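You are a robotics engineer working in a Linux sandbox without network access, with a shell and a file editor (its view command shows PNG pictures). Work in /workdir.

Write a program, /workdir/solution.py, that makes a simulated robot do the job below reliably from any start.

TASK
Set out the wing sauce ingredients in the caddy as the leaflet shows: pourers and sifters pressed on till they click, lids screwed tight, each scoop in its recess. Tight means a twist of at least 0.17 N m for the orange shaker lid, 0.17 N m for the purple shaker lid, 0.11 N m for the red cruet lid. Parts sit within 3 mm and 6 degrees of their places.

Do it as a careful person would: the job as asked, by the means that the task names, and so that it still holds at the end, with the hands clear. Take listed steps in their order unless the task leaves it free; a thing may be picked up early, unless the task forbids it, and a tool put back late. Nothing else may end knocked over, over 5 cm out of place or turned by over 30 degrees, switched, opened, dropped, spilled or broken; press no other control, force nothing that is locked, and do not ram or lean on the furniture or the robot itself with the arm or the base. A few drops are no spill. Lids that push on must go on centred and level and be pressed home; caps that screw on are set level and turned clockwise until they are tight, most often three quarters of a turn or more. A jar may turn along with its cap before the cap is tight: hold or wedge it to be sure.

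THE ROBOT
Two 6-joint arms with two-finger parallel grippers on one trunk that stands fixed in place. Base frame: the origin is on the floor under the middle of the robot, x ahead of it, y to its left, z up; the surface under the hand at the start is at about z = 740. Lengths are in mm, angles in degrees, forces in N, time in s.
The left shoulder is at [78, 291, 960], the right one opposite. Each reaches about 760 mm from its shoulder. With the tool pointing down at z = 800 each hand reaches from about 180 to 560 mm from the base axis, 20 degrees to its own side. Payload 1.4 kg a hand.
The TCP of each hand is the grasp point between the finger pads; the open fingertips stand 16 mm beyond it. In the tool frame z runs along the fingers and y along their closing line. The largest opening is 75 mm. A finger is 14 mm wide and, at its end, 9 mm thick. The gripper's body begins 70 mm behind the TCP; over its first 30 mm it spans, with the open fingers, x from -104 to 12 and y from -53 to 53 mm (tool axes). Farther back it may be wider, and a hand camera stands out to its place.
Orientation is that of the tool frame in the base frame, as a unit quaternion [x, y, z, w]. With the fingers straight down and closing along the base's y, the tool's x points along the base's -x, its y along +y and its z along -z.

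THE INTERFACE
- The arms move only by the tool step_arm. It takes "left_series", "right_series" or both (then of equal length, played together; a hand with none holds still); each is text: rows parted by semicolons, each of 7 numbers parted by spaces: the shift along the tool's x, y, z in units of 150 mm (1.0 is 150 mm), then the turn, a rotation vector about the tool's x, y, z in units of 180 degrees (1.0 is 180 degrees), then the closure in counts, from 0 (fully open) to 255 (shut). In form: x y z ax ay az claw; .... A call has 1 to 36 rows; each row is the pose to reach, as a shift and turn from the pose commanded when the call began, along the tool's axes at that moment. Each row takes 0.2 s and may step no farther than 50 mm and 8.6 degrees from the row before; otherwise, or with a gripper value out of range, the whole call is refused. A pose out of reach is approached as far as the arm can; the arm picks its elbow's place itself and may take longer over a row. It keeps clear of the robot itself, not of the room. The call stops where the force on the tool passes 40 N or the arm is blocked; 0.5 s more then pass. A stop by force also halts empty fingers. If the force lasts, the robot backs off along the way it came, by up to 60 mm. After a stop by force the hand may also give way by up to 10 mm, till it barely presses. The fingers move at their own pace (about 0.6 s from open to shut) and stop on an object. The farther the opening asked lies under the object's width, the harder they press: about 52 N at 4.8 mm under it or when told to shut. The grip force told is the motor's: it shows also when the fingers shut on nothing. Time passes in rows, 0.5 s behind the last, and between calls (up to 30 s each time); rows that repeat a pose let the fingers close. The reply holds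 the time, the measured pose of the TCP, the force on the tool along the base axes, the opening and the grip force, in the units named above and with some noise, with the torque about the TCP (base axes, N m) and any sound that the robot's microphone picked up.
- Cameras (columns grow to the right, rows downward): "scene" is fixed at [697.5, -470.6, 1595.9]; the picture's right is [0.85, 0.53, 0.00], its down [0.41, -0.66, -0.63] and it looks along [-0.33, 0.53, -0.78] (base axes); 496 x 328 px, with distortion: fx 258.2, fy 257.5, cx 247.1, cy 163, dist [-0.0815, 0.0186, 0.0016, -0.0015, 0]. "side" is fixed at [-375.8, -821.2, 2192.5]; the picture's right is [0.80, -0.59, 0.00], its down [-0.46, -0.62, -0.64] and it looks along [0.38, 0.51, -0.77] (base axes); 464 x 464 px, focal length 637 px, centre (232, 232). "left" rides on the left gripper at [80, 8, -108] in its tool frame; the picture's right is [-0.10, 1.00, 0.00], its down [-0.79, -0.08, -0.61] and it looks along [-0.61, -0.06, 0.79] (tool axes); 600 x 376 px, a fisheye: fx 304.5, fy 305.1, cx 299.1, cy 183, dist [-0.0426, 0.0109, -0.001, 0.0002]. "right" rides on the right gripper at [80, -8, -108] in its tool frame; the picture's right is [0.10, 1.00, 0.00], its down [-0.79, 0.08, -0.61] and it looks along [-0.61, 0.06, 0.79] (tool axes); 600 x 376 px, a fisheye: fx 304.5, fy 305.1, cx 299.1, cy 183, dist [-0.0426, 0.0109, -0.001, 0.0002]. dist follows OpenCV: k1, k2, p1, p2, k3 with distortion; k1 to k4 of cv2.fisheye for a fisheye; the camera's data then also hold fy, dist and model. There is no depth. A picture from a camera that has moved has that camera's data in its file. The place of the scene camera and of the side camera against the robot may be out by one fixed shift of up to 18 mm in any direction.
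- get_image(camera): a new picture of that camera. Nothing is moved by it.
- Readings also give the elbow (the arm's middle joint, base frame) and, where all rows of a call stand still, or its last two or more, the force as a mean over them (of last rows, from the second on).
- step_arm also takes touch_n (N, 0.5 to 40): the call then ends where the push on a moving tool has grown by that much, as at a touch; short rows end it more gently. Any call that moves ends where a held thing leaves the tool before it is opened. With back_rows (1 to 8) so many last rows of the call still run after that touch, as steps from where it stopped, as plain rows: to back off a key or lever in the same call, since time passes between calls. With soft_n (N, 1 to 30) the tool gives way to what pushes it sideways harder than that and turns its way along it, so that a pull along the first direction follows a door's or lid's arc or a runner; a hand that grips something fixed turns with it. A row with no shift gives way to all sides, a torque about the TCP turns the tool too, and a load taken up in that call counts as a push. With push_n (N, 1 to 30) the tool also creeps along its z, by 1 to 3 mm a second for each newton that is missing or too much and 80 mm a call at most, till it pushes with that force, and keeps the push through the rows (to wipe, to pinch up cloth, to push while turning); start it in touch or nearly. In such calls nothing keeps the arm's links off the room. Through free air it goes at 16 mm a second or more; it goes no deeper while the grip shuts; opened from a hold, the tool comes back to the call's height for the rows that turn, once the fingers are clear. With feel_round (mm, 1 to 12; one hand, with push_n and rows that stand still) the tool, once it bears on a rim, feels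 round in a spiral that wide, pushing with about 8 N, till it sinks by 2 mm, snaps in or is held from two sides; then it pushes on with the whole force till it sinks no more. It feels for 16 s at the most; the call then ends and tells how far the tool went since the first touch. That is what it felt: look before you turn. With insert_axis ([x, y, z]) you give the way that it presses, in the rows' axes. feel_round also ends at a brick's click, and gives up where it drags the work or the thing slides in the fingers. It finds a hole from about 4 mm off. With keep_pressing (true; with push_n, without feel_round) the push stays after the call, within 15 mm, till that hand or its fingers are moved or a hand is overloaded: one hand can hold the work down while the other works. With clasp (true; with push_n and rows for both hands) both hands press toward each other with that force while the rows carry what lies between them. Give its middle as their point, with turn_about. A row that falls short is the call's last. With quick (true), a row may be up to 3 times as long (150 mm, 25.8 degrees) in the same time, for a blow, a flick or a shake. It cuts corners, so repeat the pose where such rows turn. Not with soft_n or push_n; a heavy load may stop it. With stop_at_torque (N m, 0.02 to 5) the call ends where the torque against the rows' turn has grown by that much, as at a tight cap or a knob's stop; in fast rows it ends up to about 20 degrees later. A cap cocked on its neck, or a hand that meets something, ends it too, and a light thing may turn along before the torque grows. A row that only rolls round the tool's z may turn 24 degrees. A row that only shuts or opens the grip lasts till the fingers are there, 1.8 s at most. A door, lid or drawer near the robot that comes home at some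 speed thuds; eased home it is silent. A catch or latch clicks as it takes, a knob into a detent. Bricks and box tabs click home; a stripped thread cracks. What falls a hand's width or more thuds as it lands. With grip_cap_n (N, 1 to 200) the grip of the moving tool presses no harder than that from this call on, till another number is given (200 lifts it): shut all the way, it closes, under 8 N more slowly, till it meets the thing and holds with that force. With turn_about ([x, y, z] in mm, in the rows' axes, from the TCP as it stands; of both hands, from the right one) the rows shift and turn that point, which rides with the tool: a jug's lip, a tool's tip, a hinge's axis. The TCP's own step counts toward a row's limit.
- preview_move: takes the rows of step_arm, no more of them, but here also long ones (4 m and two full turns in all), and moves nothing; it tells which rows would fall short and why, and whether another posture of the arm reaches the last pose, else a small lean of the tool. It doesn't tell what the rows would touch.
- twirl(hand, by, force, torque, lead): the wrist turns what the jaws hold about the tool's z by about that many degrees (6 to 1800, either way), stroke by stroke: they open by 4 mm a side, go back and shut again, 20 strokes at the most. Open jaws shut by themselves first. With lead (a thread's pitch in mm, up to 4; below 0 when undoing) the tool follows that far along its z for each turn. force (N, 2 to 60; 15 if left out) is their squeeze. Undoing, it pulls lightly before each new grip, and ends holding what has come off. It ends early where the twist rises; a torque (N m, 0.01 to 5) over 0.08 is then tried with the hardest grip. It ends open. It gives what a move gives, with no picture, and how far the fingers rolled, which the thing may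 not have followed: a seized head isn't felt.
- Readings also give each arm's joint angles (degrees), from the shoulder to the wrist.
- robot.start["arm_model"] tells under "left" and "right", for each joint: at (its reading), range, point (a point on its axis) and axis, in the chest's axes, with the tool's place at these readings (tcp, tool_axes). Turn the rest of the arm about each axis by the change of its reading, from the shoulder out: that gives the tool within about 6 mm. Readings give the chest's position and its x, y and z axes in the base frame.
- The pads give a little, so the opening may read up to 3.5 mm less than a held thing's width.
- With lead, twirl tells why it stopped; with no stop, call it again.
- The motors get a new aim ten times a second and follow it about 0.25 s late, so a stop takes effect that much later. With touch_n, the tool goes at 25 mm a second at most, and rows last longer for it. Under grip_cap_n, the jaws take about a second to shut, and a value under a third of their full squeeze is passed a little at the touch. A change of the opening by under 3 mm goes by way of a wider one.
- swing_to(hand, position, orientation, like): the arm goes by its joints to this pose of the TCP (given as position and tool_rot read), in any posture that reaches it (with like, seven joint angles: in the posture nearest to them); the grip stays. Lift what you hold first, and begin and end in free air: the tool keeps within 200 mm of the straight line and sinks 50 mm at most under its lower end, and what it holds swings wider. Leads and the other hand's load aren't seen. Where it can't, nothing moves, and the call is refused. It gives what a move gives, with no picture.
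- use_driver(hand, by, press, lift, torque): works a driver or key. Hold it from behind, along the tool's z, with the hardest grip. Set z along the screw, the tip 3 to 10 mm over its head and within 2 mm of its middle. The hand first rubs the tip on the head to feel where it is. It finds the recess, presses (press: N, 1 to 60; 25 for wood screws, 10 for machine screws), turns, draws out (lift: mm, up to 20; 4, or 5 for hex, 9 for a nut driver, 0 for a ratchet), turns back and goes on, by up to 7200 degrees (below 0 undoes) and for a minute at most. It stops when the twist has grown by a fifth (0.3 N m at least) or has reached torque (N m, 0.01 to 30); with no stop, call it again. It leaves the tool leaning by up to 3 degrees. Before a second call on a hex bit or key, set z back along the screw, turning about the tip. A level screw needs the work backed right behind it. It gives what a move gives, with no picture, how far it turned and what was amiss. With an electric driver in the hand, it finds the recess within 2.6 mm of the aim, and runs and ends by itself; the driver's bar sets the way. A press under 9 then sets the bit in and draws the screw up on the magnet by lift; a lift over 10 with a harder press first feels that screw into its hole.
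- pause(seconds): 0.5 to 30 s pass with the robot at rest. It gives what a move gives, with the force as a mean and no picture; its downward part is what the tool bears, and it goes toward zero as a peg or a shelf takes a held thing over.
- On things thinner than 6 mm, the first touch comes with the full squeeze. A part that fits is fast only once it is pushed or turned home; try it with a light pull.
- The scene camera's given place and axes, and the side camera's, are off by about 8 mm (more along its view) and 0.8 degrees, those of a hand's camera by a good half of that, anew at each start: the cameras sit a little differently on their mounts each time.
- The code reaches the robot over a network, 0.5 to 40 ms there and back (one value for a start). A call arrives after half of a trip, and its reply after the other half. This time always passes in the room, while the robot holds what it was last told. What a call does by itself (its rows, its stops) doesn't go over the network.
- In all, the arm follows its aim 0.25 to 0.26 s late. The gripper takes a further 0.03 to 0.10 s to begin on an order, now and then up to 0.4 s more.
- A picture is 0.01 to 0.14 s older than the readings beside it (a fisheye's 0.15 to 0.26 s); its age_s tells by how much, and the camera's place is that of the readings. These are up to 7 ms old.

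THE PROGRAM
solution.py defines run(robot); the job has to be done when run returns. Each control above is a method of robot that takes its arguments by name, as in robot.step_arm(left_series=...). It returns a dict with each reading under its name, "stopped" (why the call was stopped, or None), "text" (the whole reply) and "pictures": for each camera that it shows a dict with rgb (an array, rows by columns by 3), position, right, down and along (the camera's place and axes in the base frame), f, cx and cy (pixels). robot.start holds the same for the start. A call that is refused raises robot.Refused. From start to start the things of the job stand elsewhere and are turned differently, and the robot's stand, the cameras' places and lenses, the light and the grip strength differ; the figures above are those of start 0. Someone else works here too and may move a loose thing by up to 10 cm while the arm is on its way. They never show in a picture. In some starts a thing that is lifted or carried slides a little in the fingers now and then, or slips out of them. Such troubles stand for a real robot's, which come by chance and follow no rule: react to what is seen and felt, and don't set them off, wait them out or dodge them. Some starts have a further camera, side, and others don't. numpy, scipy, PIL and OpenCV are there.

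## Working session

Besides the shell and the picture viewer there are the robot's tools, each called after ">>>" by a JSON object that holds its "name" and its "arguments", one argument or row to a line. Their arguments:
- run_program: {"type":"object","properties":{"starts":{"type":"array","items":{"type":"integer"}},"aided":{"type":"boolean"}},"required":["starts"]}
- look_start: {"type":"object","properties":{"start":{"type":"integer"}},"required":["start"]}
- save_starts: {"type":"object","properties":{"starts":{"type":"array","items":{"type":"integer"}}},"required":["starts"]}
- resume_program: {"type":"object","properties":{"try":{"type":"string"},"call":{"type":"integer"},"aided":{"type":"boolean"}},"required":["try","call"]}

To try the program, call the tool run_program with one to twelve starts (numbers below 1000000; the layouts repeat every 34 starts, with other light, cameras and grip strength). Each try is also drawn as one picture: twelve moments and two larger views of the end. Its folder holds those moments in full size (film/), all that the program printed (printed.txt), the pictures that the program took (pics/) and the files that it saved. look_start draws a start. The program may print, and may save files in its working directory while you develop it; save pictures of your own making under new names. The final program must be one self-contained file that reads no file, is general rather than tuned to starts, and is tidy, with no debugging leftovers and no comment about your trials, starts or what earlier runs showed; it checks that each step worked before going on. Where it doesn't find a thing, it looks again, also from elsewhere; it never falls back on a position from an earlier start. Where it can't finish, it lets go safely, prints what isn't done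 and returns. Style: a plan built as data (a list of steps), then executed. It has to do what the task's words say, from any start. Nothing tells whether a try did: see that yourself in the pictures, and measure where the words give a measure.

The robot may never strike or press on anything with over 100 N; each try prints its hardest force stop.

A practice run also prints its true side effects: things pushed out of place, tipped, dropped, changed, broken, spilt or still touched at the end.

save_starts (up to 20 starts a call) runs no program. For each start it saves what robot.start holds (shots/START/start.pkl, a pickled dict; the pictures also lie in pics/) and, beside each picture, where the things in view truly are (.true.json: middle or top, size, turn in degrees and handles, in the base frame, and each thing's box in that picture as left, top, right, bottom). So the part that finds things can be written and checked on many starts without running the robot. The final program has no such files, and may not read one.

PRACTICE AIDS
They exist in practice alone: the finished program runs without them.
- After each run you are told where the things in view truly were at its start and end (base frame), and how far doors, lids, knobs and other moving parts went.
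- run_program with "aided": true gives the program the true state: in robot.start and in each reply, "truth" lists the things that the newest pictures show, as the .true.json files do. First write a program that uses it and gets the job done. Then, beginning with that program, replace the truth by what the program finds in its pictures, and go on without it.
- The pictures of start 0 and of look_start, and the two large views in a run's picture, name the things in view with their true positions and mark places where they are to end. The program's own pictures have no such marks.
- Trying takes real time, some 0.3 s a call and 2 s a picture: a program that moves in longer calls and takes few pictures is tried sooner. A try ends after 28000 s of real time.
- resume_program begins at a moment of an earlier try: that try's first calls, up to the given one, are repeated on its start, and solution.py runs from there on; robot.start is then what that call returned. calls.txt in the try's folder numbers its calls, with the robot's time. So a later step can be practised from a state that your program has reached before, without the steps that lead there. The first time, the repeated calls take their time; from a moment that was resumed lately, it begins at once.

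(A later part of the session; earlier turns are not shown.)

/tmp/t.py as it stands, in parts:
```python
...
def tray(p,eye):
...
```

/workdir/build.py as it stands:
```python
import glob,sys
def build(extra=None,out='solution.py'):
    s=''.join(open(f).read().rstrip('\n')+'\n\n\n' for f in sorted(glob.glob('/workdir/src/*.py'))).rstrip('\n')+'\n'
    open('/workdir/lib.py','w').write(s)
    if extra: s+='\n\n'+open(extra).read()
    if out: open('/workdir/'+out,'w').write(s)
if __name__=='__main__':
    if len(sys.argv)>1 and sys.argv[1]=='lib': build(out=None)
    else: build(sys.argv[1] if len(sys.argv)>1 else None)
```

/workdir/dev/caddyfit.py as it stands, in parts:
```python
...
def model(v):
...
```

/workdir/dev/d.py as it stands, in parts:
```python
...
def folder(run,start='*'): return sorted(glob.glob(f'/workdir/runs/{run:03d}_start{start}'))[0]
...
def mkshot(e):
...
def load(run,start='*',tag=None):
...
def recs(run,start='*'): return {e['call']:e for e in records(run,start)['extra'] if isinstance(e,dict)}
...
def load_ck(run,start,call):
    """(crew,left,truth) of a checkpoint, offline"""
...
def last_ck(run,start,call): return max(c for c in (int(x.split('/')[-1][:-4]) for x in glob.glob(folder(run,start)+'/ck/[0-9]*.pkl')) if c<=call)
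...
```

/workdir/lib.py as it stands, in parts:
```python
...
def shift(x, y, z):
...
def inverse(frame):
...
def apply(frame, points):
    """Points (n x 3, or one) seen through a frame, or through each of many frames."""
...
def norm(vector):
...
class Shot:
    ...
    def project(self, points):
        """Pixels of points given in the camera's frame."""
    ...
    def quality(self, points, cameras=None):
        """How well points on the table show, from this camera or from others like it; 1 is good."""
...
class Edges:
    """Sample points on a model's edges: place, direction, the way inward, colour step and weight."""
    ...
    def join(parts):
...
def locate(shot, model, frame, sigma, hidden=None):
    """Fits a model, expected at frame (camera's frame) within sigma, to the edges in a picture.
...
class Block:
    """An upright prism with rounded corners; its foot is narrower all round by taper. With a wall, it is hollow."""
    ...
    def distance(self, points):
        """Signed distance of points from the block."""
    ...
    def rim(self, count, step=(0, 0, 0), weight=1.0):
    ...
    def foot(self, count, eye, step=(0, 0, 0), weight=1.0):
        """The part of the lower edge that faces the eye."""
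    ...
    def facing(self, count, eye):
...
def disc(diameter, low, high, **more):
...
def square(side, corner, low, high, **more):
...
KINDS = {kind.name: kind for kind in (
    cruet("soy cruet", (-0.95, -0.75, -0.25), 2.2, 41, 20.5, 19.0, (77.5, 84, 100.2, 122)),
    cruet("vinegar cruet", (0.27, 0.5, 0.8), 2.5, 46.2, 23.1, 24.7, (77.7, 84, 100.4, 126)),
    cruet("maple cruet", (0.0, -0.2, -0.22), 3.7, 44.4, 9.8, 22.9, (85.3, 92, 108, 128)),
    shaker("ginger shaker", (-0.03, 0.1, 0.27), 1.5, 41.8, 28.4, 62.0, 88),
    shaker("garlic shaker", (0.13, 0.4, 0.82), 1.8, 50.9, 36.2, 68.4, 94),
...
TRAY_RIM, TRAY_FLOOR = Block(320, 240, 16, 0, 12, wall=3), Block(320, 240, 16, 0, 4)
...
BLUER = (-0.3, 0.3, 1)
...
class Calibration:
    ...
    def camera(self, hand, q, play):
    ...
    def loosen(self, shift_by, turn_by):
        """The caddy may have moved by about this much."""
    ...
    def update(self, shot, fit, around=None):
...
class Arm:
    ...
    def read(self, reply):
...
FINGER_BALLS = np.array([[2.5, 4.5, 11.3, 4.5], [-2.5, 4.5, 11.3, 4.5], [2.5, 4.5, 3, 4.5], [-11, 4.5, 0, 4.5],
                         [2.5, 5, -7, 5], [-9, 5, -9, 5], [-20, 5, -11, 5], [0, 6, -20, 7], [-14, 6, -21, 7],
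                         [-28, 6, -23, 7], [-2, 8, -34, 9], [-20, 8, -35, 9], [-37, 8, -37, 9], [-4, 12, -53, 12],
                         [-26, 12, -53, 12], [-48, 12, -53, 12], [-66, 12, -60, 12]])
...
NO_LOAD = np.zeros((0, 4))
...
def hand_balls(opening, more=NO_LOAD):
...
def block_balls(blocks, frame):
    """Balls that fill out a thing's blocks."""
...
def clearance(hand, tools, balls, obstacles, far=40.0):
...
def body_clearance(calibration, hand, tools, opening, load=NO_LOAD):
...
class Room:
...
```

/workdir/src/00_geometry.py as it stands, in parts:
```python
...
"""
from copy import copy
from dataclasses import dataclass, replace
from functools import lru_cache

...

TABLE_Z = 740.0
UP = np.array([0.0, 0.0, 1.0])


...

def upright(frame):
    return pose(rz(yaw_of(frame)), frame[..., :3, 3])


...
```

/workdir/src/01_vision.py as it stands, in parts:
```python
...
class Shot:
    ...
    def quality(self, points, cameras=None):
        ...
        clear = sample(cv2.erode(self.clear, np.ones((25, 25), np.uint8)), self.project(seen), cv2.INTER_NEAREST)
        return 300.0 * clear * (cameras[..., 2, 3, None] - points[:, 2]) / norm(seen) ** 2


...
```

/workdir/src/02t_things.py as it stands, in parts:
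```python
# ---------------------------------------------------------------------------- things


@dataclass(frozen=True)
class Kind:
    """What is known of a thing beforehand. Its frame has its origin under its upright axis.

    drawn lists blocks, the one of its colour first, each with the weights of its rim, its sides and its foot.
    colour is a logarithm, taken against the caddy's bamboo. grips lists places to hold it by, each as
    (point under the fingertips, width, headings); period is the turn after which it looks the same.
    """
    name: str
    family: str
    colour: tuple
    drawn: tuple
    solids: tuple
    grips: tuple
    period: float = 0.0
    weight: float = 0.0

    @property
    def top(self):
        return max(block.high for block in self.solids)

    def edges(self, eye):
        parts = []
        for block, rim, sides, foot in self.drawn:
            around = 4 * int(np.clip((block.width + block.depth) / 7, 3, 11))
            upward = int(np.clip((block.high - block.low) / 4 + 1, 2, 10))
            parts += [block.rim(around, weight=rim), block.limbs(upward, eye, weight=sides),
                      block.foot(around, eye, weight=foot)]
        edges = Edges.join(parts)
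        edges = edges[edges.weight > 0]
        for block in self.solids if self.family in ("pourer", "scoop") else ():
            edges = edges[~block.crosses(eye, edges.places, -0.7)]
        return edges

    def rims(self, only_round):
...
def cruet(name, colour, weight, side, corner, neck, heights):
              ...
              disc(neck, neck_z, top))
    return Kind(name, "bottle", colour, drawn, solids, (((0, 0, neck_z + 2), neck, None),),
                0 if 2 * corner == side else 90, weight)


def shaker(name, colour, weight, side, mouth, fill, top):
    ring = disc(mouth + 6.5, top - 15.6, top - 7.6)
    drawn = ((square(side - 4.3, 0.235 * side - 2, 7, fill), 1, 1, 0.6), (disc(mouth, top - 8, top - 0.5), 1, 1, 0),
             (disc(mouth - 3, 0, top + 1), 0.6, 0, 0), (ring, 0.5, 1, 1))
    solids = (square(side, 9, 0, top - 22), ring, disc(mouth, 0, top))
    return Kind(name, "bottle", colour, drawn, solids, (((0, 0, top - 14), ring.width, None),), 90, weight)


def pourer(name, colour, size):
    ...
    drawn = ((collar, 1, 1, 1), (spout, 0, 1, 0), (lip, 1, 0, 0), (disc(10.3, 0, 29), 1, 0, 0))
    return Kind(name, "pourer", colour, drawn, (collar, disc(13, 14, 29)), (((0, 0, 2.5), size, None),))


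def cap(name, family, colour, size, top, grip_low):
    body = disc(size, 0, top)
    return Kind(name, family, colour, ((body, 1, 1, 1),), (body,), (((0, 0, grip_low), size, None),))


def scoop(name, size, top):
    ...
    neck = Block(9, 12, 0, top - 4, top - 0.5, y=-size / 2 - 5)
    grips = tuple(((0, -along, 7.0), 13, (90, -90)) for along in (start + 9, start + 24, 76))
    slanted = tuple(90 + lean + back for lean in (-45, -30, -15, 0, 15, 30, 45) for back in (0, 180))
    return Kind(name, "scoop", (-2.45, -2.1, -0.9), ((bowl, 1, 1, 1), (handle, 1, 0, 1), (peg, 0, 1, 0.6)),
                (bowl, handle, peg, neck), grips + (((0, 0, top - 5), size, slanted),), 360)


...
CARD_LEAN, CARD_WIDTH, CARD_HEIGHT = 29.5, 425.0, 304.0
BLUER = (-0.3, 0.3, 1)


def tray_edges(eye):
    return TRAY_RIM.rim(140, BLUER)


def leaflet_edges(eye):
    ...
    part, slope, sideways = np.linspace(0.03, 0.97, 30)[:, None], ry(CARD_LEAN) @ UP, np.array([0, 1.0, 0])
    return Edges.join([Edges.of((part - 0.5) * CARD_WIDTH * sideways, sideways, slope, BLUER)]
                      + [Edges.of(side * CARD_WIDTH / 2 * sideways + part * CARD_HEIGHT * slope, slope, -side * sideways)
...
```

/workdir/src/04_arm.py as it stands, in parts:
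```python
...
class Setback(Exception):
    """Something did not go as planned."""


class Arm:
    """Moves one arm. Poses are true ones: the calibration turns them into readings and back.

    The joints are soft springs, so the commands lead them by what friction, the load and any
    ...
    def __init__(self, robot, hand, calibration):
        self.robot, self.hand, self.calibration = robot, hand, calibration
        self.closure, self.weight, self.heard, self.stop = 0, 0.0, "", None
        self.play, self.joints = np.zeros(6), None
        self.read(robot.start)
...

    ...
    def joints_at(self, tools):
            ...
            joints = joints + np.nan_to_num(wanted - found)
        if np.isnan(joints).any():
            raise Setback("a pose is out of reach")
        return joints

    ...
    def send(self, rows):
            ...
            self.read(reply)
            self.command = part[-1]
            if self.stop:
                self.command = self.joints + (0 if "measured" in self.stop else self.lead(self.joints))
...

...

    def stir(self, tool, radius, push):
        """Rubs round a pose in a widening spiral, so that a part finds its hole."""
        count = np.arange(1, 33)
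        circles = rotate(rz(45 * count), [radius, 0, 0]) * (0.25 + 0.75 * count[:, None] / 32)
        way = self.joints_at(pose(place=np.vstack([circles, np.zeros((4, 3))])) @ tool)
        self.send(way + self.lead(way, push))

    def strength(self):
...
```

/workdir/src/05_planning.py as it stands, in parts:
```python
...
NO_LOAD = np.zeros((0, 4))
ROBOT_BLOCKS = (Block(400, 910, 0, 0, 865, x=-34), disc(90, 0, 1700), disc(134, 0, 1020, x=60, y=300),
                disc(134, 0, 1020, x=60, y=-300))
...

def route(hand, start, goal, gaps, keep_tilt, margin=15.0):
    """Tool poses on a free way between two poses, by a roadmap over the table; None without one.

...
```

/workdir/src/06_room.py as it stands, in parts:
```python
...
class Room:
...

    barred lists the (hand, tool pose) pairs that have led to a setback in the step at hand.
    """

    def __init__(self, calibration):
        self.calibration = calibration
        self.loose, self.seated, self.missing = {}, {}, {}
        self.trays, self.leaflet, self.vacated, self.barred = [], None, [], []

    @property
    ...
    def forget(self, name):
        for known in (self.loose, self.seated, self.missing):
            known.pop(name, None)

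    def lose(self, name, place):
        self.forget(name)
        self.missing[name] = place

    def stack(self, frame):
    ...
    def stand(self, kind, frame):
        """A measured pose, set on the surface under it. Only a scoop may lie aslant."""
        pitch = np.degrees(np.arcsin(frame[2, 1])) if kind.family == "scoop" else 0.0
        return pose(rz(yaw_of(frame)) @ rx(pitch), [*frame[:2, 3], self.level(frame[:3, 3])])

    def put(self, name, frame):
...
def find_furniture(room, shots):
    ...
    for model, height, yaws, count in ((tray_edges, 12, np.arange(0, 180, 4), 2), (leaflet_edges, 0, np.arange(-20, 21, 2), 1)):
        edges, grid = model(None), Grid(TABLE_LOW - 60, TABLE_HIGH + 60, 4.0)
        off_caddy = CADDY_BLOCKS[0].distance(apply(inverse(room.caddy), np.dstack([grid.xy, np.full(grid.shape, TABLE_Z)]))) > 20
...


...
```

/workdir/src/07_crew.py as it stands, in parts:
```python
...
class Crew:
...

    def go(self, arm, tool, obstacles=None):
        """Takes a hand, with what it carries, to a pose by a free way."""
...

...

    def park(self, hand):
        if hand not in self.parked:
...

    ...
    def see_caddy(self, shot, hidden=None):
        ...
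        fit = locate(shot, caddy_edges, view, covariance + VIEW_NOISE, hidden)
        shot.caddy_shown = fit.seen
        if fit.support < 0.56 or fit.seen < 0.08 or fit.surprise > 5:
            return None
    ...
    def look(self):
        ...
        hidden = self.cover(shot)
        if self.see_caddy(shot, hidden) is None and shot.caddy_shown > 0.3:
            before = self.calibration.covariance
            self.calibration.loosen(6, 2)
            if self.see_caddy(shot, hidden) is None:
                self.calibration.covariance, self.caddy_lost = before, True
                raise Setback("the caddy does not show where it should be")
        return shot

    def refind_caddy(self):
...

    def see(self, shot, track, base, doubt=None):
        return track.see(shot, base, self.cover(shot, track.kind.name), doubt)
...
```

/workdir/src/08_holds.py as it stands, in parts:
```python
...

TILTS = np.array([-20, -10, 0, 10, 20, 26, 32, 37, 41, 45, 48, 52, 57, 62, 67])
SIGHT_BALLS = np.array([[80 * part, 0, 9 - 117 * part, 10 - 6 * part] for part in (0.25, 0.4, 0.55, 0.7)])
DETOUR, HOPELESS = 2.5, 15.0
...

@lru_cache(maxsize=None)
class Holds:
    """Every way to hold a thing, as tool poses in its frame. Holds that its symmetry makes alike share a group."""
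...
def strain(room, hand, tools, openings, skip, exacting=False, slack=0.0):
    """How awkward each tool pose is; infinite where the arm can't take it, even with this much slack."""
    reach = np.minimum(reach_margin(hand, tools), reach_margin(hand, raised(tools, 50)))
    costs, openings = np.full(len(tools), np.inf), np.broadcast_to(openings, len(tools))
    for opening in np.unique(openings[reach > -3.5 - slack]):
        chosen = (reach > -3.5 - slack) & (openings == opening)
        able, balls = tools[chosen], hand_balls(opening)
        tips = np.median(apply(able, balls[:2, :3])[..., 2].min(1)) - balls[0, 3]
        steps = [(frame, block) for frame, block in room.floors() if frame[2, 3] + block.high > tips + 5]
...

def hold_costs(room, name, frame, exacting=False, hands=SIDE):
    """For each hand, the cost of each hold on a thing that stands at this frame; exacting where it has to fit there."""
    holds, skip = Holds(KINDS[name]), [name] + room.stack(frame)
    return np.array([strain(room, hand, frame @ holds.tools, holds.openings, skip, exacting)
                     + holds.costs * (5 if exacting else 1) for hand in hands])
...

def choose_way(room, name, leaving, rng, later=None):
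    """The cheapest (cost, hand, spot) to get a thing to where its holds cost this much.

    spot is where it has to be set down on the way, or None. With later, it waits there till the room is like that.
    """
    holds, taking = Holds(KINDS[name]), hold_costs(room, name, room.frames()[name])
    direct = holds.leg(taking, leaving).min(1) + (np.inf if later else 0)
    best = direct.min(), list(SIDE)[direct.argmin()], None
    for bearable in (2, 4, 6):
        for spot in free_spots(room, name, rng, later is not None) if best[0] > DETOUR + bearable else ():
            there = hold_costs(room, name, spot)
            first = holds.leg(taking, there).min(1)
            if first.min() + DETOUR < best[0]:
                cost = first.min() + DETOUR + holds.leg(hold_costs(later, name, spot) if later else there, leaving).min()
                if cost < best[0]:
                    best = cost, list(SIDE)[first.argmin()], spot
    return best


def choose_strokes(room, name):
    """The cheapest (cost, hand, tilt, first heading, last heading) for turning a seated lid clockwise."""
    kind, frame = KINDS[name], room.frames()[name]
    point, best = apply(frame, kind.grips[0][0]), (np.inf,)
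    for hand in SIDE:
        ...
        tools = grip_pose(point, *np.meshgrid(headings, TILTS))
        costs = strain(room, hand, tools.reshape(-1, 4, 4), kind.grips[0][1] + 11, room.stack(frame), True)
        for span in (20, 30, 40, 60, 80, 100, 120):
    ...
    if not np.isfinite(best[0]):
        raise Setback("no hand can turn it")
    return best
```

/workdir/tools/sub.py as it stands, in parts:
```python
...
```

```bash
cd /workdir; cat > dev/traytest.py <<'E'
from d import *
def m_old(eye): return TRAY_RIM.rim(140,BLUER)
def mk(step,n=140):
    def m(eye): return Edges.join([TRAY_RIM.rim(n,step)[TRAY_RIM.facing(n,eye)<=0],TRAY_RIM.foot(n,eye,step)])
    return m
M={'old':m_old,'sil':mk(BLUER),'silN':mk((-1,0,1)),'silN2':mk((-1,0,1),260)}
out={k:[] for k in M}
for s in (35,36,37,41,43,45,53,60):
    R=recs(32,s); cks=sorted(int(x.split('/')[-1][:-4]) for x in glob.glob(folder(32,s)+'/ck/[0-9]*.pkl')); trays=load_ck(32,s,cks[0])[0].room.trays
    txt=open(folder(32,s)+'/dev.txt').read().splitlines(); calls=[]; st=0
    for l in txt:
        w=l.split()
        if len(w)>2 and w[1]=='take': st=1
        elif st and len(w)>2 and w[1]=='see': calls.append(int(w[0])); st=0
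    res={k:[] for k in M}
    for c in calls:
        if s==43 and c>630: break
        e=R[c]; S=mkshot(e); room=load_ck(32,s,last_ck(32,s,c))[0].room; f=[x for x in e['fits'] if x[0]!='caddy'][0]; P=(S.camera@f[1])[:3,3]; P0=(S.camera@f[5])[:3,3]
        if not f[4]: continue
        for i,T in enumerate(trays):
            if TRAY_RIM.distance(apply(inverse(T),P))<120:
                E=inverse(S.camera)@shift(*(P-P0)[:2]/2,P[2]-P0[2])@T
                for k,m in M.items():
                    g=locate(S,m,E,np.array([3.5,3.5,1,.2,.2,.7]),room.cover(S)); G=S.camera@g.frame
                    d=apply(inverse(T),P)-apply(inverse(G),P)
                    out[k].append((s,c,g.support,g.seen,d[0],d[1]))
for k,v in out.items():
    v=np.array(v); ok=(v[:,2]>.55)&(v[:,3]>.1); n=norm(v[ok,4:])
    print(k,len(v),ok.sum(),'sup',np.percentile(v[:,2],[10,50,90]),'jump',np.percentile(n,[50,80,95,100]),[(int(a),int(b),round(c,2)) for a,b,c in v[ok][n>7,:3]])
pickle.dump(out,open('/tmp/tray.pkl','wb'))
E
python3 build.py lib >/dev/null; cd dev; time python3 traytest.py
```

```text
old 151 132 sup [0.59 0.83 0.94] jump [ 3.21  7.24 11.21 14.33] [(35, 74, np.float64(0.78)), (35, 536, np.float64(0.74)), (35, 575, np.float64(0.79)), (35, 806, np.float64(0.65)), (36, 283, np.float64(0.61)), (36, 776, np.float64(0.73)), (37, 316, np.float64(0.73)), (37, 348, np.float64(0.62)), (37, 517, np.float64(0.64)), (41, 108, np.float64(0.63)), (41, 177, np.float64(0.71)), (41, 214, np.float64(0.69)), (45, 190, np.float64(0.66)), (45, 573, np.float64(0.68)), (45, 609, np.float64(0.73)), (53, 204, np.float64(0.59)), (53, 239, np.float64(0.81)), (60, 74, np.float64(0.91)), (60, 397, np.float64(0.81)), (60, 463, np.float64(0.82)), (60, 476, np.float64(0.69)), (60, 511, np.float64(0.78)), (60, 563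, np.float64(0.81)), (60, 689, np.float64(0.92)), (60, 855, np.float64(0.82)), (60, 929, np.float64(0.71)), (60, 966, np.float64(0.92)), (60, 1058, np.float64(0.66)), (60, 1084, np.float64(0.81))]
sil 151 134 sup [0.59 0.83 0.94] jump [ 3.83  7.31 11.31 14.77] [(35, 74, np.float64(0.78)), (35, 536, np.float64(0.74)), (35, 575, np.float64(0.79)), (35, 806, np.float64(0.65)), (36, 283, np.float64(0.61)), (36, 776, np.float64(0.73)), (37, 130, np.float64(0.86)), (37, 158, np.float64(0.67)), (37, 316, np.float64(0.73)), (37, 348, np.float64(0.62)), (37, 517, np.float64(0.64)), (37, 552, np.float64(0.89)), (41, 108, np.float64(0.63)), (41, 177, np.float64(0.71)), (41, 214, np.float64(0.69)), (45, 190, np.float64(0.66)), (45, 495, np.float64(0.89)), (45, 573, np.float64(0.68)), (45, 609, np.float64(0.73)), (53, 204, np.float64(0.59)), (53, 239, np.float64(0.81)), (60, 74, np.float64(0.91)), (60, 463, np.float64(0.82)), (60, 476, np.float64(0.69)), (60, 511, np.float64(0.78)), (60, 563, np.float64(0.81)), (60, 689, np.float64(0.92)), (60, 855, np.float64(0.71)), (60, 929, np.float64(0.57)), (60, 1058, np.float64(0.71)), (60, 1084, np.float64(0.81))]
silN 151 138 sup [0.75 0.92 0.97] jump [2.3  4.22 6.93 9.77] [(37, 130, np.float64(0.78)), (45, 495, np.float64(0.83)), (60, 511, np.float64(0.96)), (60, 563, np.float64(0.97)), (60, 689, np.float64(0.92)), (60, 966, np.float64(0.92)), (60, 1058, np.float64(0.83))]
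silN2 151 138 sup [0.77 0.92 0.97] jump [2.34 4.19 7.06 9.92] [(37, 130, np.float64(0.76)), (45, 495, np.float64(0.85)), (60, 511, np.float64(0.98)), (60, 563, np.float64(0.98)), (60, 689, np.float64(0.92)), (60, 823, np.float64(0.92)), (60, 966, np.float64(0.92)), (60, 1058, np.float64(0.85)), (60, 1084, np.float64(0.88))]
real	1m41.353s
user	2m40.152s
sys	0m0.686s
```

```bash
cd /workdir; cp -r src /tmp/src_032; mkdir -p dev/old; cp -r src dev/old/src_032; PYTHONPATH=$PYTHONPATH:/workdir/tools python3 - <<'E'
from sub import *
# ---- arm
sub('src/04_arm.py',
'''        if np.isnan(joints).any():
            raise Setback("a pose is out of reach")
''','''        if not ((joints > JOINT_LOW + [0, 0, 17, 0, 0, 0]) & (joints < JOINT_HIGH)).all():
            raise Setback("a pose is out of reach")
''',
'''        self.closure, self.weight, self.heard, self.stop = 0, 0.0, "", None
''','''        self.closure, self.weight, self.heard, self.stop, self.moved = 0, 0.0, "", None, False
''',
'''            self.command = part[-1]
''','''            self.command, self.moved = part[-1], True
''',
'''    def stir(self, tool, radius, push):
        """Rubs round a pose in a widening spiral, so that a part finds its hole."""
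        count = np.arange(1, 33)
        circles = rotate(rz(45 * count), [radius, 0, 0]) * (0.25 + 0.75 * count[:, None] / 32)
        way = self.joints_at(pose(place=np.vstack([circles, np.zeros((4, 3))])) @ tool)
        self.send(way + self.lead(way, push))
''','''    def stir(self, tool, pivot, radius, swing):
        """Rubs round a pose in a widening spiral, swinging about an upright, so that a part finds its hole."""
        count = np.arange(1, 37)
        growth = (0.25 + 0.75 * count / 32) * (count <= 32)
        circles = rotate(rz(45 * count), [radius, 0, 0]) * growth[:, None]
        turns = rz(swing * growth * np.sin(count * np.pi / 6.4))
        way = self.joints_at(pose(turns, pivot + circles) @ shift(*-pivot) @ tool)
        self.send(way + self.lead(way, 2.0))
''')
# ---- vision
sub('src/00_geometry.py','''TABLE_Z = 740.0
''','''TABLE_Z = 740.0
PLATE_X, PLATE_Z = 166.0, 865.0
''','''def upright(frame):
    return pose(rz(yaw_of(frame)), frame[..., :3, 3])
''','''def is_fallen(frame):
    return bool(lean_of(frame) > 45)
''')
sub('src/01_vision.py','''        return 300.0 * clear * (cameras[..., 2, 3, None] - points[:, 2]) / norm(seen) ** 2
''','''        back, above = points[:, 0] - cameras[..., 0, 3, None], cameras[..., 2, 3, None] - points[:, 2]
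        past_plate = back * (PLATE_Z - points[:, 2]) < (points[:, 0] - PLATE_X) * above
        return 300.0 * clear * past_plate * above / norm(seen) ** 2
''')
sub('src/05_planning.py','Block(400, 910, 0, 0, 865, x=-34)','Block(400, 910, 0, 0, PLATE_Z, x=PLATE_X - 200)')
sub('src/02t_things.py','''BLUER = (-0.3, 0.3, 1)


def tray_edges(eye):
    return TRAY_RIM.rim(140, BLUER)
''','''PALER, BLUER = (-0.3, 0.3, 1), (-1, 0, 1)


def tray_edges(eye):
    """A tray's silhouette."""
    return Edges.join([TRAY_RIM.rim(140, BLUER)[TRAY_RIM.facing(140, eye) <= 0], TRAY_RIM.foot(140, eye, BLUER)])
''','sideways, slope, BLUER)]','sideways, slope, PALER)]')
sub('src/06_room.py','edges, grid = model(None), Grid','edges, grid = model(1000 * UP), Grid')
E
grep -n "upright(" src/*.py dev/xf.py dev/d.py dev/x_common.py | head; ./py <<'E'
for s in (60,37,41):
    c=sorted(int(x.split('/')[-1][:-4]) for x in glob.glob(folder(32,s)+'/ck/[0-9]*.pkl'))[0]; crew=load_ck(32,s,c)[0]; room=crew.room
    shots=[mkshot(e) for k,e in recs(32,s).items() if k<=c]; crew.bring_up_to_date(shots); old=list(room.trays); find_furniture(room,shots)
    print(s,[(t[:2,3].round(1),yaw_of(t).round(1)) for t in old],[(t[:2,3].round(1),yaw_of(t).round(1)) for t in room.trays],room.leaflet[:2,3])
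v=np.array(pickle.load(open('/tmp/tray.pkl','rb'))['silN']); print(v[v[:,0]==60][:,1:].T.round(1))
E
```

```text
60 [(array([ 513.7, -263.2]), np.float64(-0.3)), (array([515.1, 372.2]), np.float64(-0.4))] [(array([ 510.7, -261.1]), np.float64(-0.2)), (array([513.6, 376.5]), np.float64(-0.3))] [734.82  52.65]
37 [(array([ 502.8, -256.4]), np.float64(0.3)), (array([507.1, 373.9]), np.float64(-0.5))] [(array([ 501. , -253.6]), np.float64(0.3)), (array([500.8, 377.5]), np.float64(-0.4))] [707.29  90.46]
41 [(array([ 413.1, -196.8]), np.float64(1.7)), (array([394.4, 431.6]), np.float64(1.9))] [(array([ 411.4, -198.7]), np.float64(1.8)), (array([390.5, 434.1]), np.float64(1.9))] [630.91 142.27]
[[  74.   105.   142.   176.   247.   275.   303.   343.   397.   463.   476.   511.   563.   689.   823.   855.   929.   966.  1027.  1058.  1084. ]
 [   0.9    1.     0.9    0.     0.     0.     0.9    0.8    0.9    0.9    0.9    1.     1.     0.9    0.9    0.6    0.6    0.9    1.     0.8    0.8]
 [   0.5    0.4    0.5    0.     0.     0.     0.5    0.5    0.4    0.4    0.3    0.1    0.2    0.1    0.5    0.5    0.8    0.5    0.6    0.5    0.5]
 [  -0.6    1.    -3.9   -1.5   -0.1   -1.6    0.4    0.9   -0.6   -4.2   -4.1   -2.9   -2.9    1.    -2.    -0.9   -2.3   -3.    -0.3    1.1   -3.2]
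 [  -0.     2.1    2.6   -1.2    2.4   -0.6    0.9    2.1    6.6    4.4    5.3    9.3    8.5    7.2    6.6    4.9    3.5    6.3    6.     8.9    4.1]]
```

```bash
cd /workdir; PYTHONPATH=$PYTHONPATH:/workdir/tools python3 - <<'E'
from sub import *
# ---- things
between('src/02t_things.py','# ----','    @property\n    def top','''# ---------------------------------------------------------------------------- things

TILTS = (-20, -10, 0, 10, 20, 26, 32, 37, 41, 45, 48, 52, 57, 62, 67)
HIGH_TILTS = (0, 20, 37, 45, 48, 52, 57, 62)
RIGHTING_TILTS = (-45, -40, -35, -30, -25, 45, 50, 55, 60, 65)
ALL_ROUND = tuple(range(0, 360, 10))


@dataclass(frozen=True)
class Grip:
    """A place to hold a thing by: the point under the fingertips, the width there, and how the tool may stand."""
    point: tuple
    width: float
    headings: tuple = ALL_ROUND
    tilts: tuple = TILTS
    cost: float = 0.0


@dataclass(frozen=True)
class Kind:
    """What is known of a thing beforehand. Its frame has its origin under its upright axis.

    drawn lists blocks, the one of its colour first, each with the weights of its rim, its sides and its foot.
    colour is a logarithm, taken against the caddy's bamboo. period is the turn after which it looks the same.
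    righting is the grip by which it can be stood up when it has fallen over.
    """
    name: str
    family: str
    colour: tuple
    drawn: tuple
    solids: tuple
    grips: tuple
    righting: Grip = None
    period: float = 0.0
    weight: float = 0.0

''')
between('src/02t_things.py','    return Kind(name, "bottle", colour, drawn, solids, (((0, 0, neck_z','\n\ndef shaker','''    period = 0 if 2 * corner == side else 90
    righting = Grip((0, 0, 48), side, ALL_ROUND[::9 if period else 1], RIGHTING_TILTS)
    return Kind(name, "bottle", colour, drawn, solids, (Grip((0, 0, neck_z + 2), neck),), righting, period, weight)
''')
sub('src/02t_things.py',
'''    return Kind(name, "bottle", colour, drawn, solids, (((0, 0, top - 14), ring.width, None),), 90, weight)
''','''    righting = Grip((0, 0, 40), side, ALL_ROUND[::9], RIGHTING_TILTS)
    return Kind(name, "bottle", colour, drawn, solids, (Grip((0, 0, top - 14), ring.width),), righting, 90, weight)
''',
'''    return Kind(name, "pourer", colour, drawn, (collar, disc(13, 14, 29)), (((0, 0, 2.5), size, None),))
''','''    grips = (Grip((0, 0, 2.5), size), Grip((0, 0, 16.5), 14.3, tilts=HIGH_TILTS, cost=1.5))
    righting = Grip((0, 0, 1.5), size, tilts=RIGHTING_TILTS)
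    return Kind(name, "pourer", colour, drawn, (collar, disc(13, 14, 29)), grips, righting)
''',
'''    return Kind(name, family, colour, ((body, 1, 1, 1),), (body,), (((0, 0, grip_low), size, None),))
''','''    grips = (Grip((0, 0, grip_low), size), Grip((0, 0, top - 6), size, tilts=HIGH_TILTS, cost=1.5))
    return Kind(name, family, colour, ((body, 1, 1, 1),), (body,), grips[:1 + (family == "lid")])
''',
'''    grips = tuple(((0, -along, 7.0), 13, (90, -90)) for along in (start + 9, start + 24, 76))
''','''    grips = tuple(Grip((0, -along, 7.0), 13, (90, -90)) for along in (start + 9, start + 24, 76))
''',
'''grips + (((0, 0, top - 5), size, slanted),), 360)''','''grips + (Grip((0, 0, top - 5), size, slanted, cost=1.2),), period=360)''')

# ---- planning
between('src/05_planning.py','def route(',None,'''def route(hand, start, goal, gaps, keep_tilt, boldness):
    """Tool poses on a free way between two poses, by a roadmap over the table; None without one.

    gaps gives two clearances for each of many poses: from the room and from the robot's body. The
    bolder the search (0, 1, 2), the farther it strays and the closer it passes things.
    """
    if reach_margin(hand, goal) < -8:
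        return None
    ends, rng = np.array([stance_of(hand, start), stance_of(hand, goal)]), np.random.default_rng(boldness)
    lifted = [end + [0, 0, rise, 0, 0] for end in ends for rise in (25, 50, 85, 120, 160)]
    count = 260 * (1 + 2 * boldness)
    spread = np.array([90, 90, 60, 35, 0 if keep_tilt else 18]) * rng.uniform(0.1, 1.3 + boldness / 2, (count, 1))
    part = np.clip(rng.uniform(-0.2 * boldness, 1 + 0.2 * boldness, (count, 1)), 0, 1)
    loose = ends[0] + part * (ends[1] - ends[0]) + [0, 0, 50, 0, 0] + spread * rng.standard_normal((count, 5))
    nodes = np.vstack([ends, lifted, loose])
    scale = np.array([1, 1, 0.6, 1.5, 2.0])
    at_ends = gaps(tools_of(hand, ends))[:, None] - [1 + boldness ** 3, 1 + boldness]
    least_reach = np.clip(reach_margin(hand, tools_of(hand, ends)).min() - 1, -20, -2 * boldness)

    def free(stances):
        from_ends = norm((stances[:, None] - ends) * [1, 1, 0.3, 1.5, 2.0])
        needed = np.minimum(15 - 5 * boldness, (at_ends + 0.2 * from_ends).min(-1))
        tools = tools_of(hand, stances)
        return (reach_margin(hand, tools) > least_reach) & (gaps(tools) > needed).all(0)

    def leg(first, second):
        return np.linspace(nodes[first], nodes[second], 2 + int(norm((nodes[first] - nodes[second]) * scale) / 8))

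    nodes = nodes[free(nodes) | (np.arange(len(nodes)) < 2)][:90 + 40 * boldness]
    costs, checked = (norm((nodes[:, None] - nodes) * scale) + 25) ** (1 + boldness / 2), set()
    for _ in range(300 * (1 + boldness)):
        lengths, before = dijkstra(costs, indices=1, return_predecessors=True)
        if not np.isfinite(lengths[0]):
            break
        way = [0]
        while way[-1] != 1:
            way.append(before[way[-1]])
        legs = list(zip(way, way[1:]))
        blocked = next((pair for pair in legs if pair not in checked and not free(leg(*pair)).all()), None)
        if blocked is None:
            return tools_of(hand, np.vstack([leg(*pair)[1:] for pair in legs]))
        checked.update(legs[:legs.index(blocked)])
        costs[blocked] = costs[blocked[::-1]] = np.inf
    return None
''')
E
grep -n -B3 "no free way" runs/032_start{37,41,53,60}/dev.txt | cut -c1-170 | sed 's/runs.032_start//; s/.dev.txt//' | grep -v caddy | head -50; grep -n -m1 -B6 "no free way" runs/032_start43/dev.txt | cut -c1-190
```

```text
37-151-325    see TB ok sup 0.65 seen 0.64 ch [-0.6  0.3  0.2  0.1 -0.2 -0.5] lean 1.1 err [2.1 1.3 0.1]
37-152-326   taken stance [419. 419. 802.  42.  20.] open 11.7 in hand [55.1 -0.8  6. ] F [-0.  -0.1 -0.7] true [314.4 147.5  37.5] yaw 64 tilt 0
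37-153-326   approach off [187.1 150.4  25.4  -0.1   1.1  63.5] push -0.7 heard '' stop None [42. 20.] true [314.4 147.5  37.5] yaw 64 tilt 0
37:154:tablespoon scoop: there is no free way
--
37-241-488    see vinegar ok sup 0.72 seen 0.79 ch [ 0.2 -0.3 -0.1 -0.  -0.3 -0. ] lean 0.5 err [ 0.7 -0.8 -0.3]
37-242-489   taken stance [596. 411. 896.  -2.  27.] open 23.8 in hand [ 49.2  -0.3 108.5] F [ 0.2 -0.2 -2.5] true [364.6 -53.7  36. ] yaw -151 tilt
37-243-489   approach off [-212.4  395.3   27.5    0.6   -0.7   48.5] push 0.0 heard '' stop None [-2. 27.] true [364.6 -53.7  36. ] yaw -151 tilt 0
37:244:vinegar cruet: there is no free way
--
41-67-185    see ginger ok sup 0.62 seen 0.87 ch [-0.2 -0.2  0.2 -0.  -0.2 -0.6] lean 0.3 err [0.5 0.3 0.4]
41-68-186   taken stance [513. 373. 868.  26.  10.] open 33.6 in hand [14.5 -0.3 88.4] F [ 0.4  0.1 -1.7] true [-252.  127.   37.] yaw 13 tilt 0
41-69-186   approach off [-248.7   52.7   28.1    0.3   -0.5  102.3] push -0.2 heard '' stop None [26. 10.] true [-252.  127.   37.] yaw 13 tilt 0
41:70:ginger shaker: there is no free way
--
41-88-222    see maple ok sup 0.74 seen 0.82 ch [ 0.5 -0.1  0.4 -0.1 -0.  -0.2] lean 0.2 err [-0.4 -0.2 -0.3]
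41-89-223   taken stance [444. 436. 905.   9.  21.] open 21.9 in hand [ 40.8   0.4 119.8] F [ 0.2  0.3 -3.7] true [-318.   62.   39.] yaw -103 tilt 
41-90-223   approach off [-11.8 447.7  29.1  -0.4  -0.8  76.8] push -0.0 heard '' stop None [ 9. 21.] true [-318.   62.   39.] yaw -103 tilt 1
41:91:maple cruet: there is no free way
--
53-101-249    see maple ok sup 0.81 seen 0.73 ch [-0.1  0.1  0.  -0.1 -0.  -0.2] lean 0.3 err [ 0.1 -0.8 -0.8]
53-102-250   taken stance [604. 422. 907.   8.  37.] open 22.1 in hand [ 71.3   0.  105.6] F [-0.4 -0.5 -3.4] true [-310.   111.6   40. ] yaw 151 ti
53-103-250   approach off [ 37.7 440.5  30.   -0.4  -0.7  61.2] push 0.4 heard '' stop None [ 8. 37.] true [-310.   111.6   40. ] yaw 151 tilt 0
53:104:maple cruet: there is no free way
53-105-251   approach off [ 39.4 440.9  67.8  -0.5  -0.9  61.1] push 0.1 heard '' stop None [ 8. 38.] true [-310.   113.6   78. ] yaw 151 tilt 0
53:106:maple cruet: there is no free way
--
53-119-276    see maple ok sup 0.67 seen 0.71 ch [-0.3 -0.2  0.1 -0.2 -0.   0.3] lean 0.3 err [ 0.1 -1.4  0.1]
53-120-277   taken stance [606. 427. 905. -43.  41.] open 22.1 in hand [77.  -0.2 98.3] F [ 0.2 -0.1 -3.2] true [-311.   113.6   39. ] yaw 151 tilt 
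53-121-277   approach off [440.3 -39.8  30.   -0.7  -0.3 -28.2] push 0.5 heard '' stop None [-43.  41.] true [-311.   113.6   39. ] yaw 151 tilt 0
53:122:maple cruet: there is no free way
53-123-278   approach off [440.3 -40.9  69.3  -1.1  -0.4 -28.1] push 0.4 heard '' stop None [-42.  42.] true [-310.   114.6   79. ] yaw 151 tilt 1
53:124:maple cruet: there is no free way
--
53-137-302    see maple ok sup 0.74 seen 0.70 ch [ 0.  -0.1  0.1 -0.  -0.   0.1] lean 0.1 err [-1.  -1.5 -0.4]
53-138-303   taken stance [604. 426. 905. -22.  42.] open 21.7 in hand [76.3 -0.2 98.2] F [-0.7 -0.2 -3.6] true [-310.   114.6   40. ] yaw 151 tilt 
53-139-303   approach off [ 39.8 440.6  30.8  -0.3  -0.8  61.8] push 0.1 heard '' stop None [-22.  42.] true [-310.   114.6   40. ] yaw 151 tilt 1
53:140:maple cruet: there is no free way
--
60-110-259    see blue ok sup 0.74 seen 0.78 ch [-0.  -0.   0.4 -0.  -0.   0. ] lean 0.0 err [-1.8  3.3 -1.8]
60-111-260   taken stance [687. -68. 796.  -0.  45.] open 24.2 in hand [10.6  0.  18.1] F [ 0.  -0.2 -0.1] true [143.5 197.5  38.5] yaw -108 tilt 0
60-112-260   approach off [ 229.1 -157.4   17.3   -0.     0.1  -19.9] push -0.1 heard '' stop None [-0. 45.] true [143.5 197.5  38.5] yaw -108 tilt 
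60:113:blue pourer: there is no free way
--
60-557-orange shaker lid: no hand can bring it there
60-558-orange shaker lid: no hand can bring it there
60-559-1116 STEP screw_on orange shaker lid False 7 calls cpu 132
60:560:Stopping: there is no free way
521-half teaspoon scoop: no hand can bring it there
522-half teaspoon scoop: no hand can bring it there
523-half teaspoon scoop: no hand can bring it there
524-1065 STEP set_in half teaspoon scoop False 32 calls cpu 102
525-CK 1065 before teaspoon scoop
526-1065 take ts right
527:teaspoon scoop: there is no free way
```

```bash
cd /workdir; PYTHONPATH=$PYTHONPATH:/workdir/tools python3 - <<'E'
from sub import *
sub('src/00_geometry.py','from functools import lru_cache','from functools import lru_cache, partial')
sub('src/04_arm.py','''    """Something did not go as planned."""
''','''    """Something did not go as planned."""


class Impasse(Setback):
    """A setback that another try is unlikely to mend."""
''')
# ---- room
sub('src/06_room.py',
'''    barred lists the (hand, tool pose) pairs that have led to a setback in the step at hand.
''','''    fast names the things that are pressed or screwed on. missed lists the (name, place) pairs where a thing
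    was expected in vain, barred the (hand, tool pose) pairs that have led to a setback in the step at hand.
''',
'''        self.loose, self.seated, self.missing = {}, {}, {}
        self.trays, self.leaflet, self.vacated, self.barred = [], None, [], []
''','''        self.loose, self.seated, self.fast = {}, {}, set()
        self.trays, self.leaflet, self.vacated, self.missed, self.barred = [], None, [], [], []
''',
'''        for known in (self.loose, self.seated, self.missing):
            known.pop(name, None)

    def lose(self, name, place):
        self.forget(name)
        self.missing[name] = place
''','''        self.loose.pop(name, None)
        self.seated.pop(name, None)

    def lose(self, name, place):
        if name not in self.fast:
            self.forget(name)
            self.missed.append((name, place))

    def missed_at(self, name):
        return np.reshape([place for other, place in self.missed if other == name], (-1, 3))

    def has_fallen(self, name):
        return name in self.loose and is_fallen(self.loose[name])
''',
'''        """A measured pose, set on the surface under it. Only a scoop may lie aslant."""
        pitch = np.degrees(np.arcsin(frame[2, 1])) if kind.family == "scoop" else 0.0
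        return pose(rz(yaw_of(frame)) @ rx(pitch), [*frame[:2, 3], self.level(frame[:3, 3])])
''','''        """A measured pose, set on the surface under it. Only a scoop or a fallen thing may lie aslant."""
        yaw, pitch = np.degrees(np.arctan2([frame[1, 0], frame[2, 1]], [frame[0, 0], frame[2, 2]]))
        height = self.level(apply(frame, 0.3 * kind.top * UP)) + (kind.righting.width / 2 if is_fallen(frame) else 0)
        return pose(rz(yaw) @ rx(pitch if is_fallen(frame) or kind.family == "scoop" else 0), [*frame[:2, 3], height])
''')

# ---- crew
between('src/07_crew.py','    def go(self','    def park(','''    def gaps(self, arm, obstacles, tools):
        """For each pose, how far a hand with what it carries is from the obstacles, and from the robot's body."""
        opening = max(arm.opening, 75 * (1 - arm.closure / 255))
        load = block_balls(self.held.kind.solids, self.held.frame) if self.held and arm is self.arm else NO_LOAD
        return np.array([clearance(arm.hand, tools, np.vstack([hand_balls(opening), load]), obstacles),
                         body_clearance(self.calibration, arm.hand, tools, opening, load)])

    def go(self, arm, tool, obstacles=None):
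        """Takes a hand, with what it carries, to a pose by a free way."""
        obstacles = obstacles or (self.room.obstacles() if self.surveyed else self.room.overhead())
        gaps, filled = partial(self.gaps, arm, obstacles), self.held is not None and self.held.kind.family == "bottle"
        self.goal = arm.hand, tool
        for boldness in range(3):
            way = route(arm.hand, arm.tool, tool, gaps, filled, boldness)
            if way is not None:
                self.parked.discard(arm.hand)
                self.arm, before = arm, self.arm
                arm.move(way, 140 if filled else 200)
                self.arm = before
                return
        raise Setback("there is no free way")

    def back_off(self):
        """Takes the hand at work a short straight way clear of what it may have touched."""
        arm, obstacles = self.arm, self.room.obstacles()
        home = unit((shoulder(arm.hand) - arm.tool[:3, 3]) * [1, 1, 0])
        for way in (40 * UP, 20 * UP, 30 * UP + 20 * home, (25, 0, 30), 25 * home, (30, 0, 0)):
            tools = np.concatenate([[arm.tool], between(arm.tool, shift(*way) @ arm.tool, 8)])
            margins = np.vstack([self.gaps(arm, obstacles, tools), reach_margin(arm.hand, tools) + 10])
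            if (margins > np.minimum(margins[:, :1] - 2, 8)).all():
                with suppress(Setback):
                    arm.move(tools[1:], 60)
                    break
        arm.moved = False

''')
sub('src/00_geometry.py','from copy import copy\n','from contextlib import suppress\nfrom copy import copy\n')
sub('src/07_crew.py','''        shot.caddy_shown = fit.seen
''','''        shot.caddy_absent = fit.seen > 0.3 and fit.support < 0.4
''',
'''        if self.see_caddy(shot, hidden) is None and shot.caddy_shown > 0.3:
            before = self.calibration.covariance
            self.calibration.loosen(6, 2)
            if self.see_caddy(shot, hidden) is None:
                self.calibration.covariance, self.caddy_lost = before, True
                raise Setback("the caddy does not show where it should be")
        return shot
''','''        if self.see_caddy(shot, hidden) is None and shot.quality(apply(self.room.caddy, CADDY_CORNERS)).max() > 0.3:
            before = self.calibration.covariance
            self.calibration.loosen(6, 2)
            if self.see_caddy(shot, hidden) is None:
                self.calibration.covariance, self.caddy_lost = before, shot.caddy_absent
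                if self.caddy_lost:
                    raise Setback("the caddy does not show where it should be")
        return shot
''')
between('src/07_crew.py','    def see(self, shot, track, base','XXXX' if 0 else None,'''    def see(self, shot, track, base, doubt=None, turns=(0,)):
        return track.see(shot, base, self.cover(shot, track.kind.name), doubt, turns)


class Track:
    """A thing's pose in some frame of reference, refined picture by picture.

    A doubt holds four deviations: sideways, upward, in lean and in yaw.
    """
    depth_noise, proof = 0.008, 0.08

    def __init__(self, name, frame, doubt):
        self.kind, self.frame, self.fallen = KINDS[name], frame, is_fallen(frame)
        self.covariance, self.shown, self.support = self.spread(doubt), 0.0, 0.0

    def spread(self, doubt):
        sideways, upward, lean, yaw = doubt
        if self.fallen:
            return np.diag(np.square([sideways, upward, sideways, lean, yaw, 0.01]))
        return np.diag(np.square([sideways, sideways, upward, lean, lean, yaw if self.kind.period else 0.01]))

    def see(self, shot, base, hidden, doubt=None, turns=(0,)):
        """Tells whether the picture shows the thing.

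        With a doubt or a covariance, it may have moved by that much, after one of the turns. That
        is believed only where the picture clearly speaks for it.
        """
        view = inverse(shot.camera) @ base @ self.frame
        prior, slack = self.covariance + self.spread((0.3, 0.3, 0.1, 0.2)), self.spread((0.6, 0.6, 0.1, 0.5))
        fit = unmoved = locate(shot, self.kind.edges, view, prior + slack, hidden)
        if doubt is not None:
            wide, points = doubt if np.ndim(doubt) == 2 else self.spread(doubt), self.kind.rims(False).places
            for turned in turns:
                other = locate(shot, self.kind.edges, view @ pose(rz(turned)), prior + wide, hidden)
                other = locate(shot, self.kind.edges, other.frame, 0.1 * wide + slack, hidden)
                apart = norm(shot.project(apply(other.frame, points)) - shot.project(apply(unmoved.frame, points)))
                if other.support > max(fit.support, unmoved.support + self.proof) and apart.mean() > 1.5:
                    fit = other
            prior = prior if fit is unmoved else prior + wide
        self.shown, self.support = fit.seen, fit.support
        if fit.support < 0.48 or fit.seen < 0.2:
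            return False
        ray = np.r_[inverse(fit.frame)[:3, 3], 0, 0, 0]
        noise = np.linalg.inv(fit.information / 2 + np.eye(6) / 400) + self.depth_noise ** 2 * np.outer(ray, ray)
        gain = prior @ np.linalg.inv(prior + noise)
        self.frame = self.frame @ from_twist(gain @ twist(inverse(view) @ fit.frame))
        self.covariance = prior - gain @ prior
        self.covariance = (self.covariance + self.covariance.T) / 2
        return True


class Held(Track):
    """A thing between the fingers, kept in the tool's frame. Its size says little about its distance."""
    depth_noise, proof = 0.03, 0.12

    def __init__(self, track, arm, hold):
        super().__init__(track.kind.name, track.frame, (0.5, 0.3, 0.3, 2))
        self.origin, self.width, self.opening, self.rise = track.frame, arm.opening, hold.opening, hold.rise
        self.frame, self.covariance = inverse(arm.tool) @ track.frame, self.covariance + track.covariance
        self.frame[1, 3] -= apply(self.frame, hold.point)[1]

    def sliding(self):
        """How the thing may slide between the pads, as a covariance."""
        tool = inverse(self.frame)
        (x, y, z), pivot = tool[:3, :3].T, apply(tool, GRIP_POINT)
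        ways = np.array([np.r_[x, 0, 0, 0], np.r_[z, 0, 0, 0], np.r_[np.radians(1) * np.cross(pivot, y), y]])
        return 25 * ways.T @ ways
''')

# ---- holds
sub('src/08_holds.py','''TILTS = np.array([-20, -10, 0, 10, 20, 26, 32, 37, 41, 45, 48, 52, 57, 62, 67])
''','')
between('src/08_holds.py','@lru_cache(maxsize=None)\nclass Holds','    def leg(','''@dataclass
class Hold:
    """One way to hold a thing: the tool's pose in its frame, how wide the hand opens for it, and how high it rises."""
    tool: np.ndarray
    point: np.ndarray
    width: float
    opening: float
    rise: float


@lru_cache(maxsize=None)
class Holds:
    """Every way to hold a thing that stands, or has fallen. Holds that its symmetry makes alike share a group."""

    def __init__(self, kind, fallen):
        rows = np.array([(*grip.point, grip.width, grip.cost, tilt, heading)
                         for grip in ([kind.righting] if fallen else kind.grips)
                         for tilt in grip.tilts for heading in grip.headings], float)
        tools = grip_pose(rows[:, :3], rows[:, 6], rows[:, 5])
        fits = [least_gap(hand_balls(width + 1.2), [(inverse(tool), block) for block in kind.solids]) > -0.3
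                for tool, width in zip(tools, rows[:, 3])]
        rows, self.tools = rows[fits], tools[fits]
        self.points, self.widths, self.costs = rows[:, :3], rows[:, 3], rows[:, 4]
        self.openings = self.widths + (16 if kind.family == "bottle" else 11)
        self.rises = kind.top - self.points[:, 2] + 25
        rows[:, 6] %= kind.period or 1
        self.groups = np.unique(rows, axis=0, return_inverse=True)[1].ravel()

    def __getitem__(self, index):
        return Hold(*(column[index] for column in (self.tools, self.points, self.widths, self.openings, self.rises)))

''')
sub('src/08_holds.py',
'''    reach = np.minimum(reach_margin(hand, tools), reach_margin(hand, raised(tools, 50)))
''','''    reach = np.minimum(reach_margin(hand, tools), reach_margin(hand, raised(tools, 50)))
    reach[np.abs(tools[:, 2, 1]) > 0.16] = -99
''',
'''        able, balls = tools[chosen], hand_balls(opening)
''','''        able, balls = tools[chosen], hand_balls(opening, FINGER_BALLS[:4] - [0, 5.5, 0, 0])
''',
'''def hold_costs(room, name, frame, exacting=False, hands=SIDE):
    """For each hand, the cost of each hold on a thing that stands at this frame; exacting where it has to fit there."""
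    holds, skip = Holds(KINDS[name]), [name] + room.stack(frame)
''','''def holds_on(room, name):
    return Holds(KINDS[name], room.has_fallen(name))


def hold_costs(room, name, frame, exacting=False, hands=SIDE):
    """For each hand, the cost of each hold on a thing at this frame; exacting where it has to fit there."""
    holds, skip = holds_on(room, name), [name] + room.stack(frame)
''')
between('src/08_holds.py','def choose_way(','def choose_strokes','''def choose_way(room, name, leaving, rng, later=None):
    """The cheapest (cost, hand, spot) to get a thing to where its holds cost this much.

    spot is where it has to be set down on the way, or None. With later, it waits there till the
    room is like that. A fallen thing is first stood up.
    """
    holds, taking, fallen = holds_on(room, name), hold_costs(room, name, room.frames()[name]), room.has_fallen(name)
    direct = holds.leg(taking, leaving).min(1) + (np.inf if later or fallen else 0)
    best = direct.min(), list(SIDE)[direct.argmin()], None
    for bearable in (2, 4, 6) if np.isfinite(taking.min()) else ():
        for spot in free_spots(room, name, rng, later is not None) if best[0] > DETOUR + bearable else ():
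            there = hold_costs(room, name, spot)
            first = holds.leg(taking, there).min(1)
            cost = first.min() + DETOUR
            if cost < best[0] and not fallen:
                cost += holds.leg(hold_costs(later, name, spot) if later else there, leaving).min()
            if cost < best[0]:
                best = cost, list(SIDE)[first.argmin()], spot
    return best


''')
sub('src/08_holds.py','''    point, best = apply(frame, kind.grips[0][0]), (np.inf,)''','''    point, best = apply(frame, kind.grips[0].point), (np.inf,)''',
'kind.grips[0][1] + 11','kind.grips[0].width + 11','''raise Setback("no hand can turn it")''','''raise Impasse("no hand can turn it")''')
E
```

```text
(no output)
```

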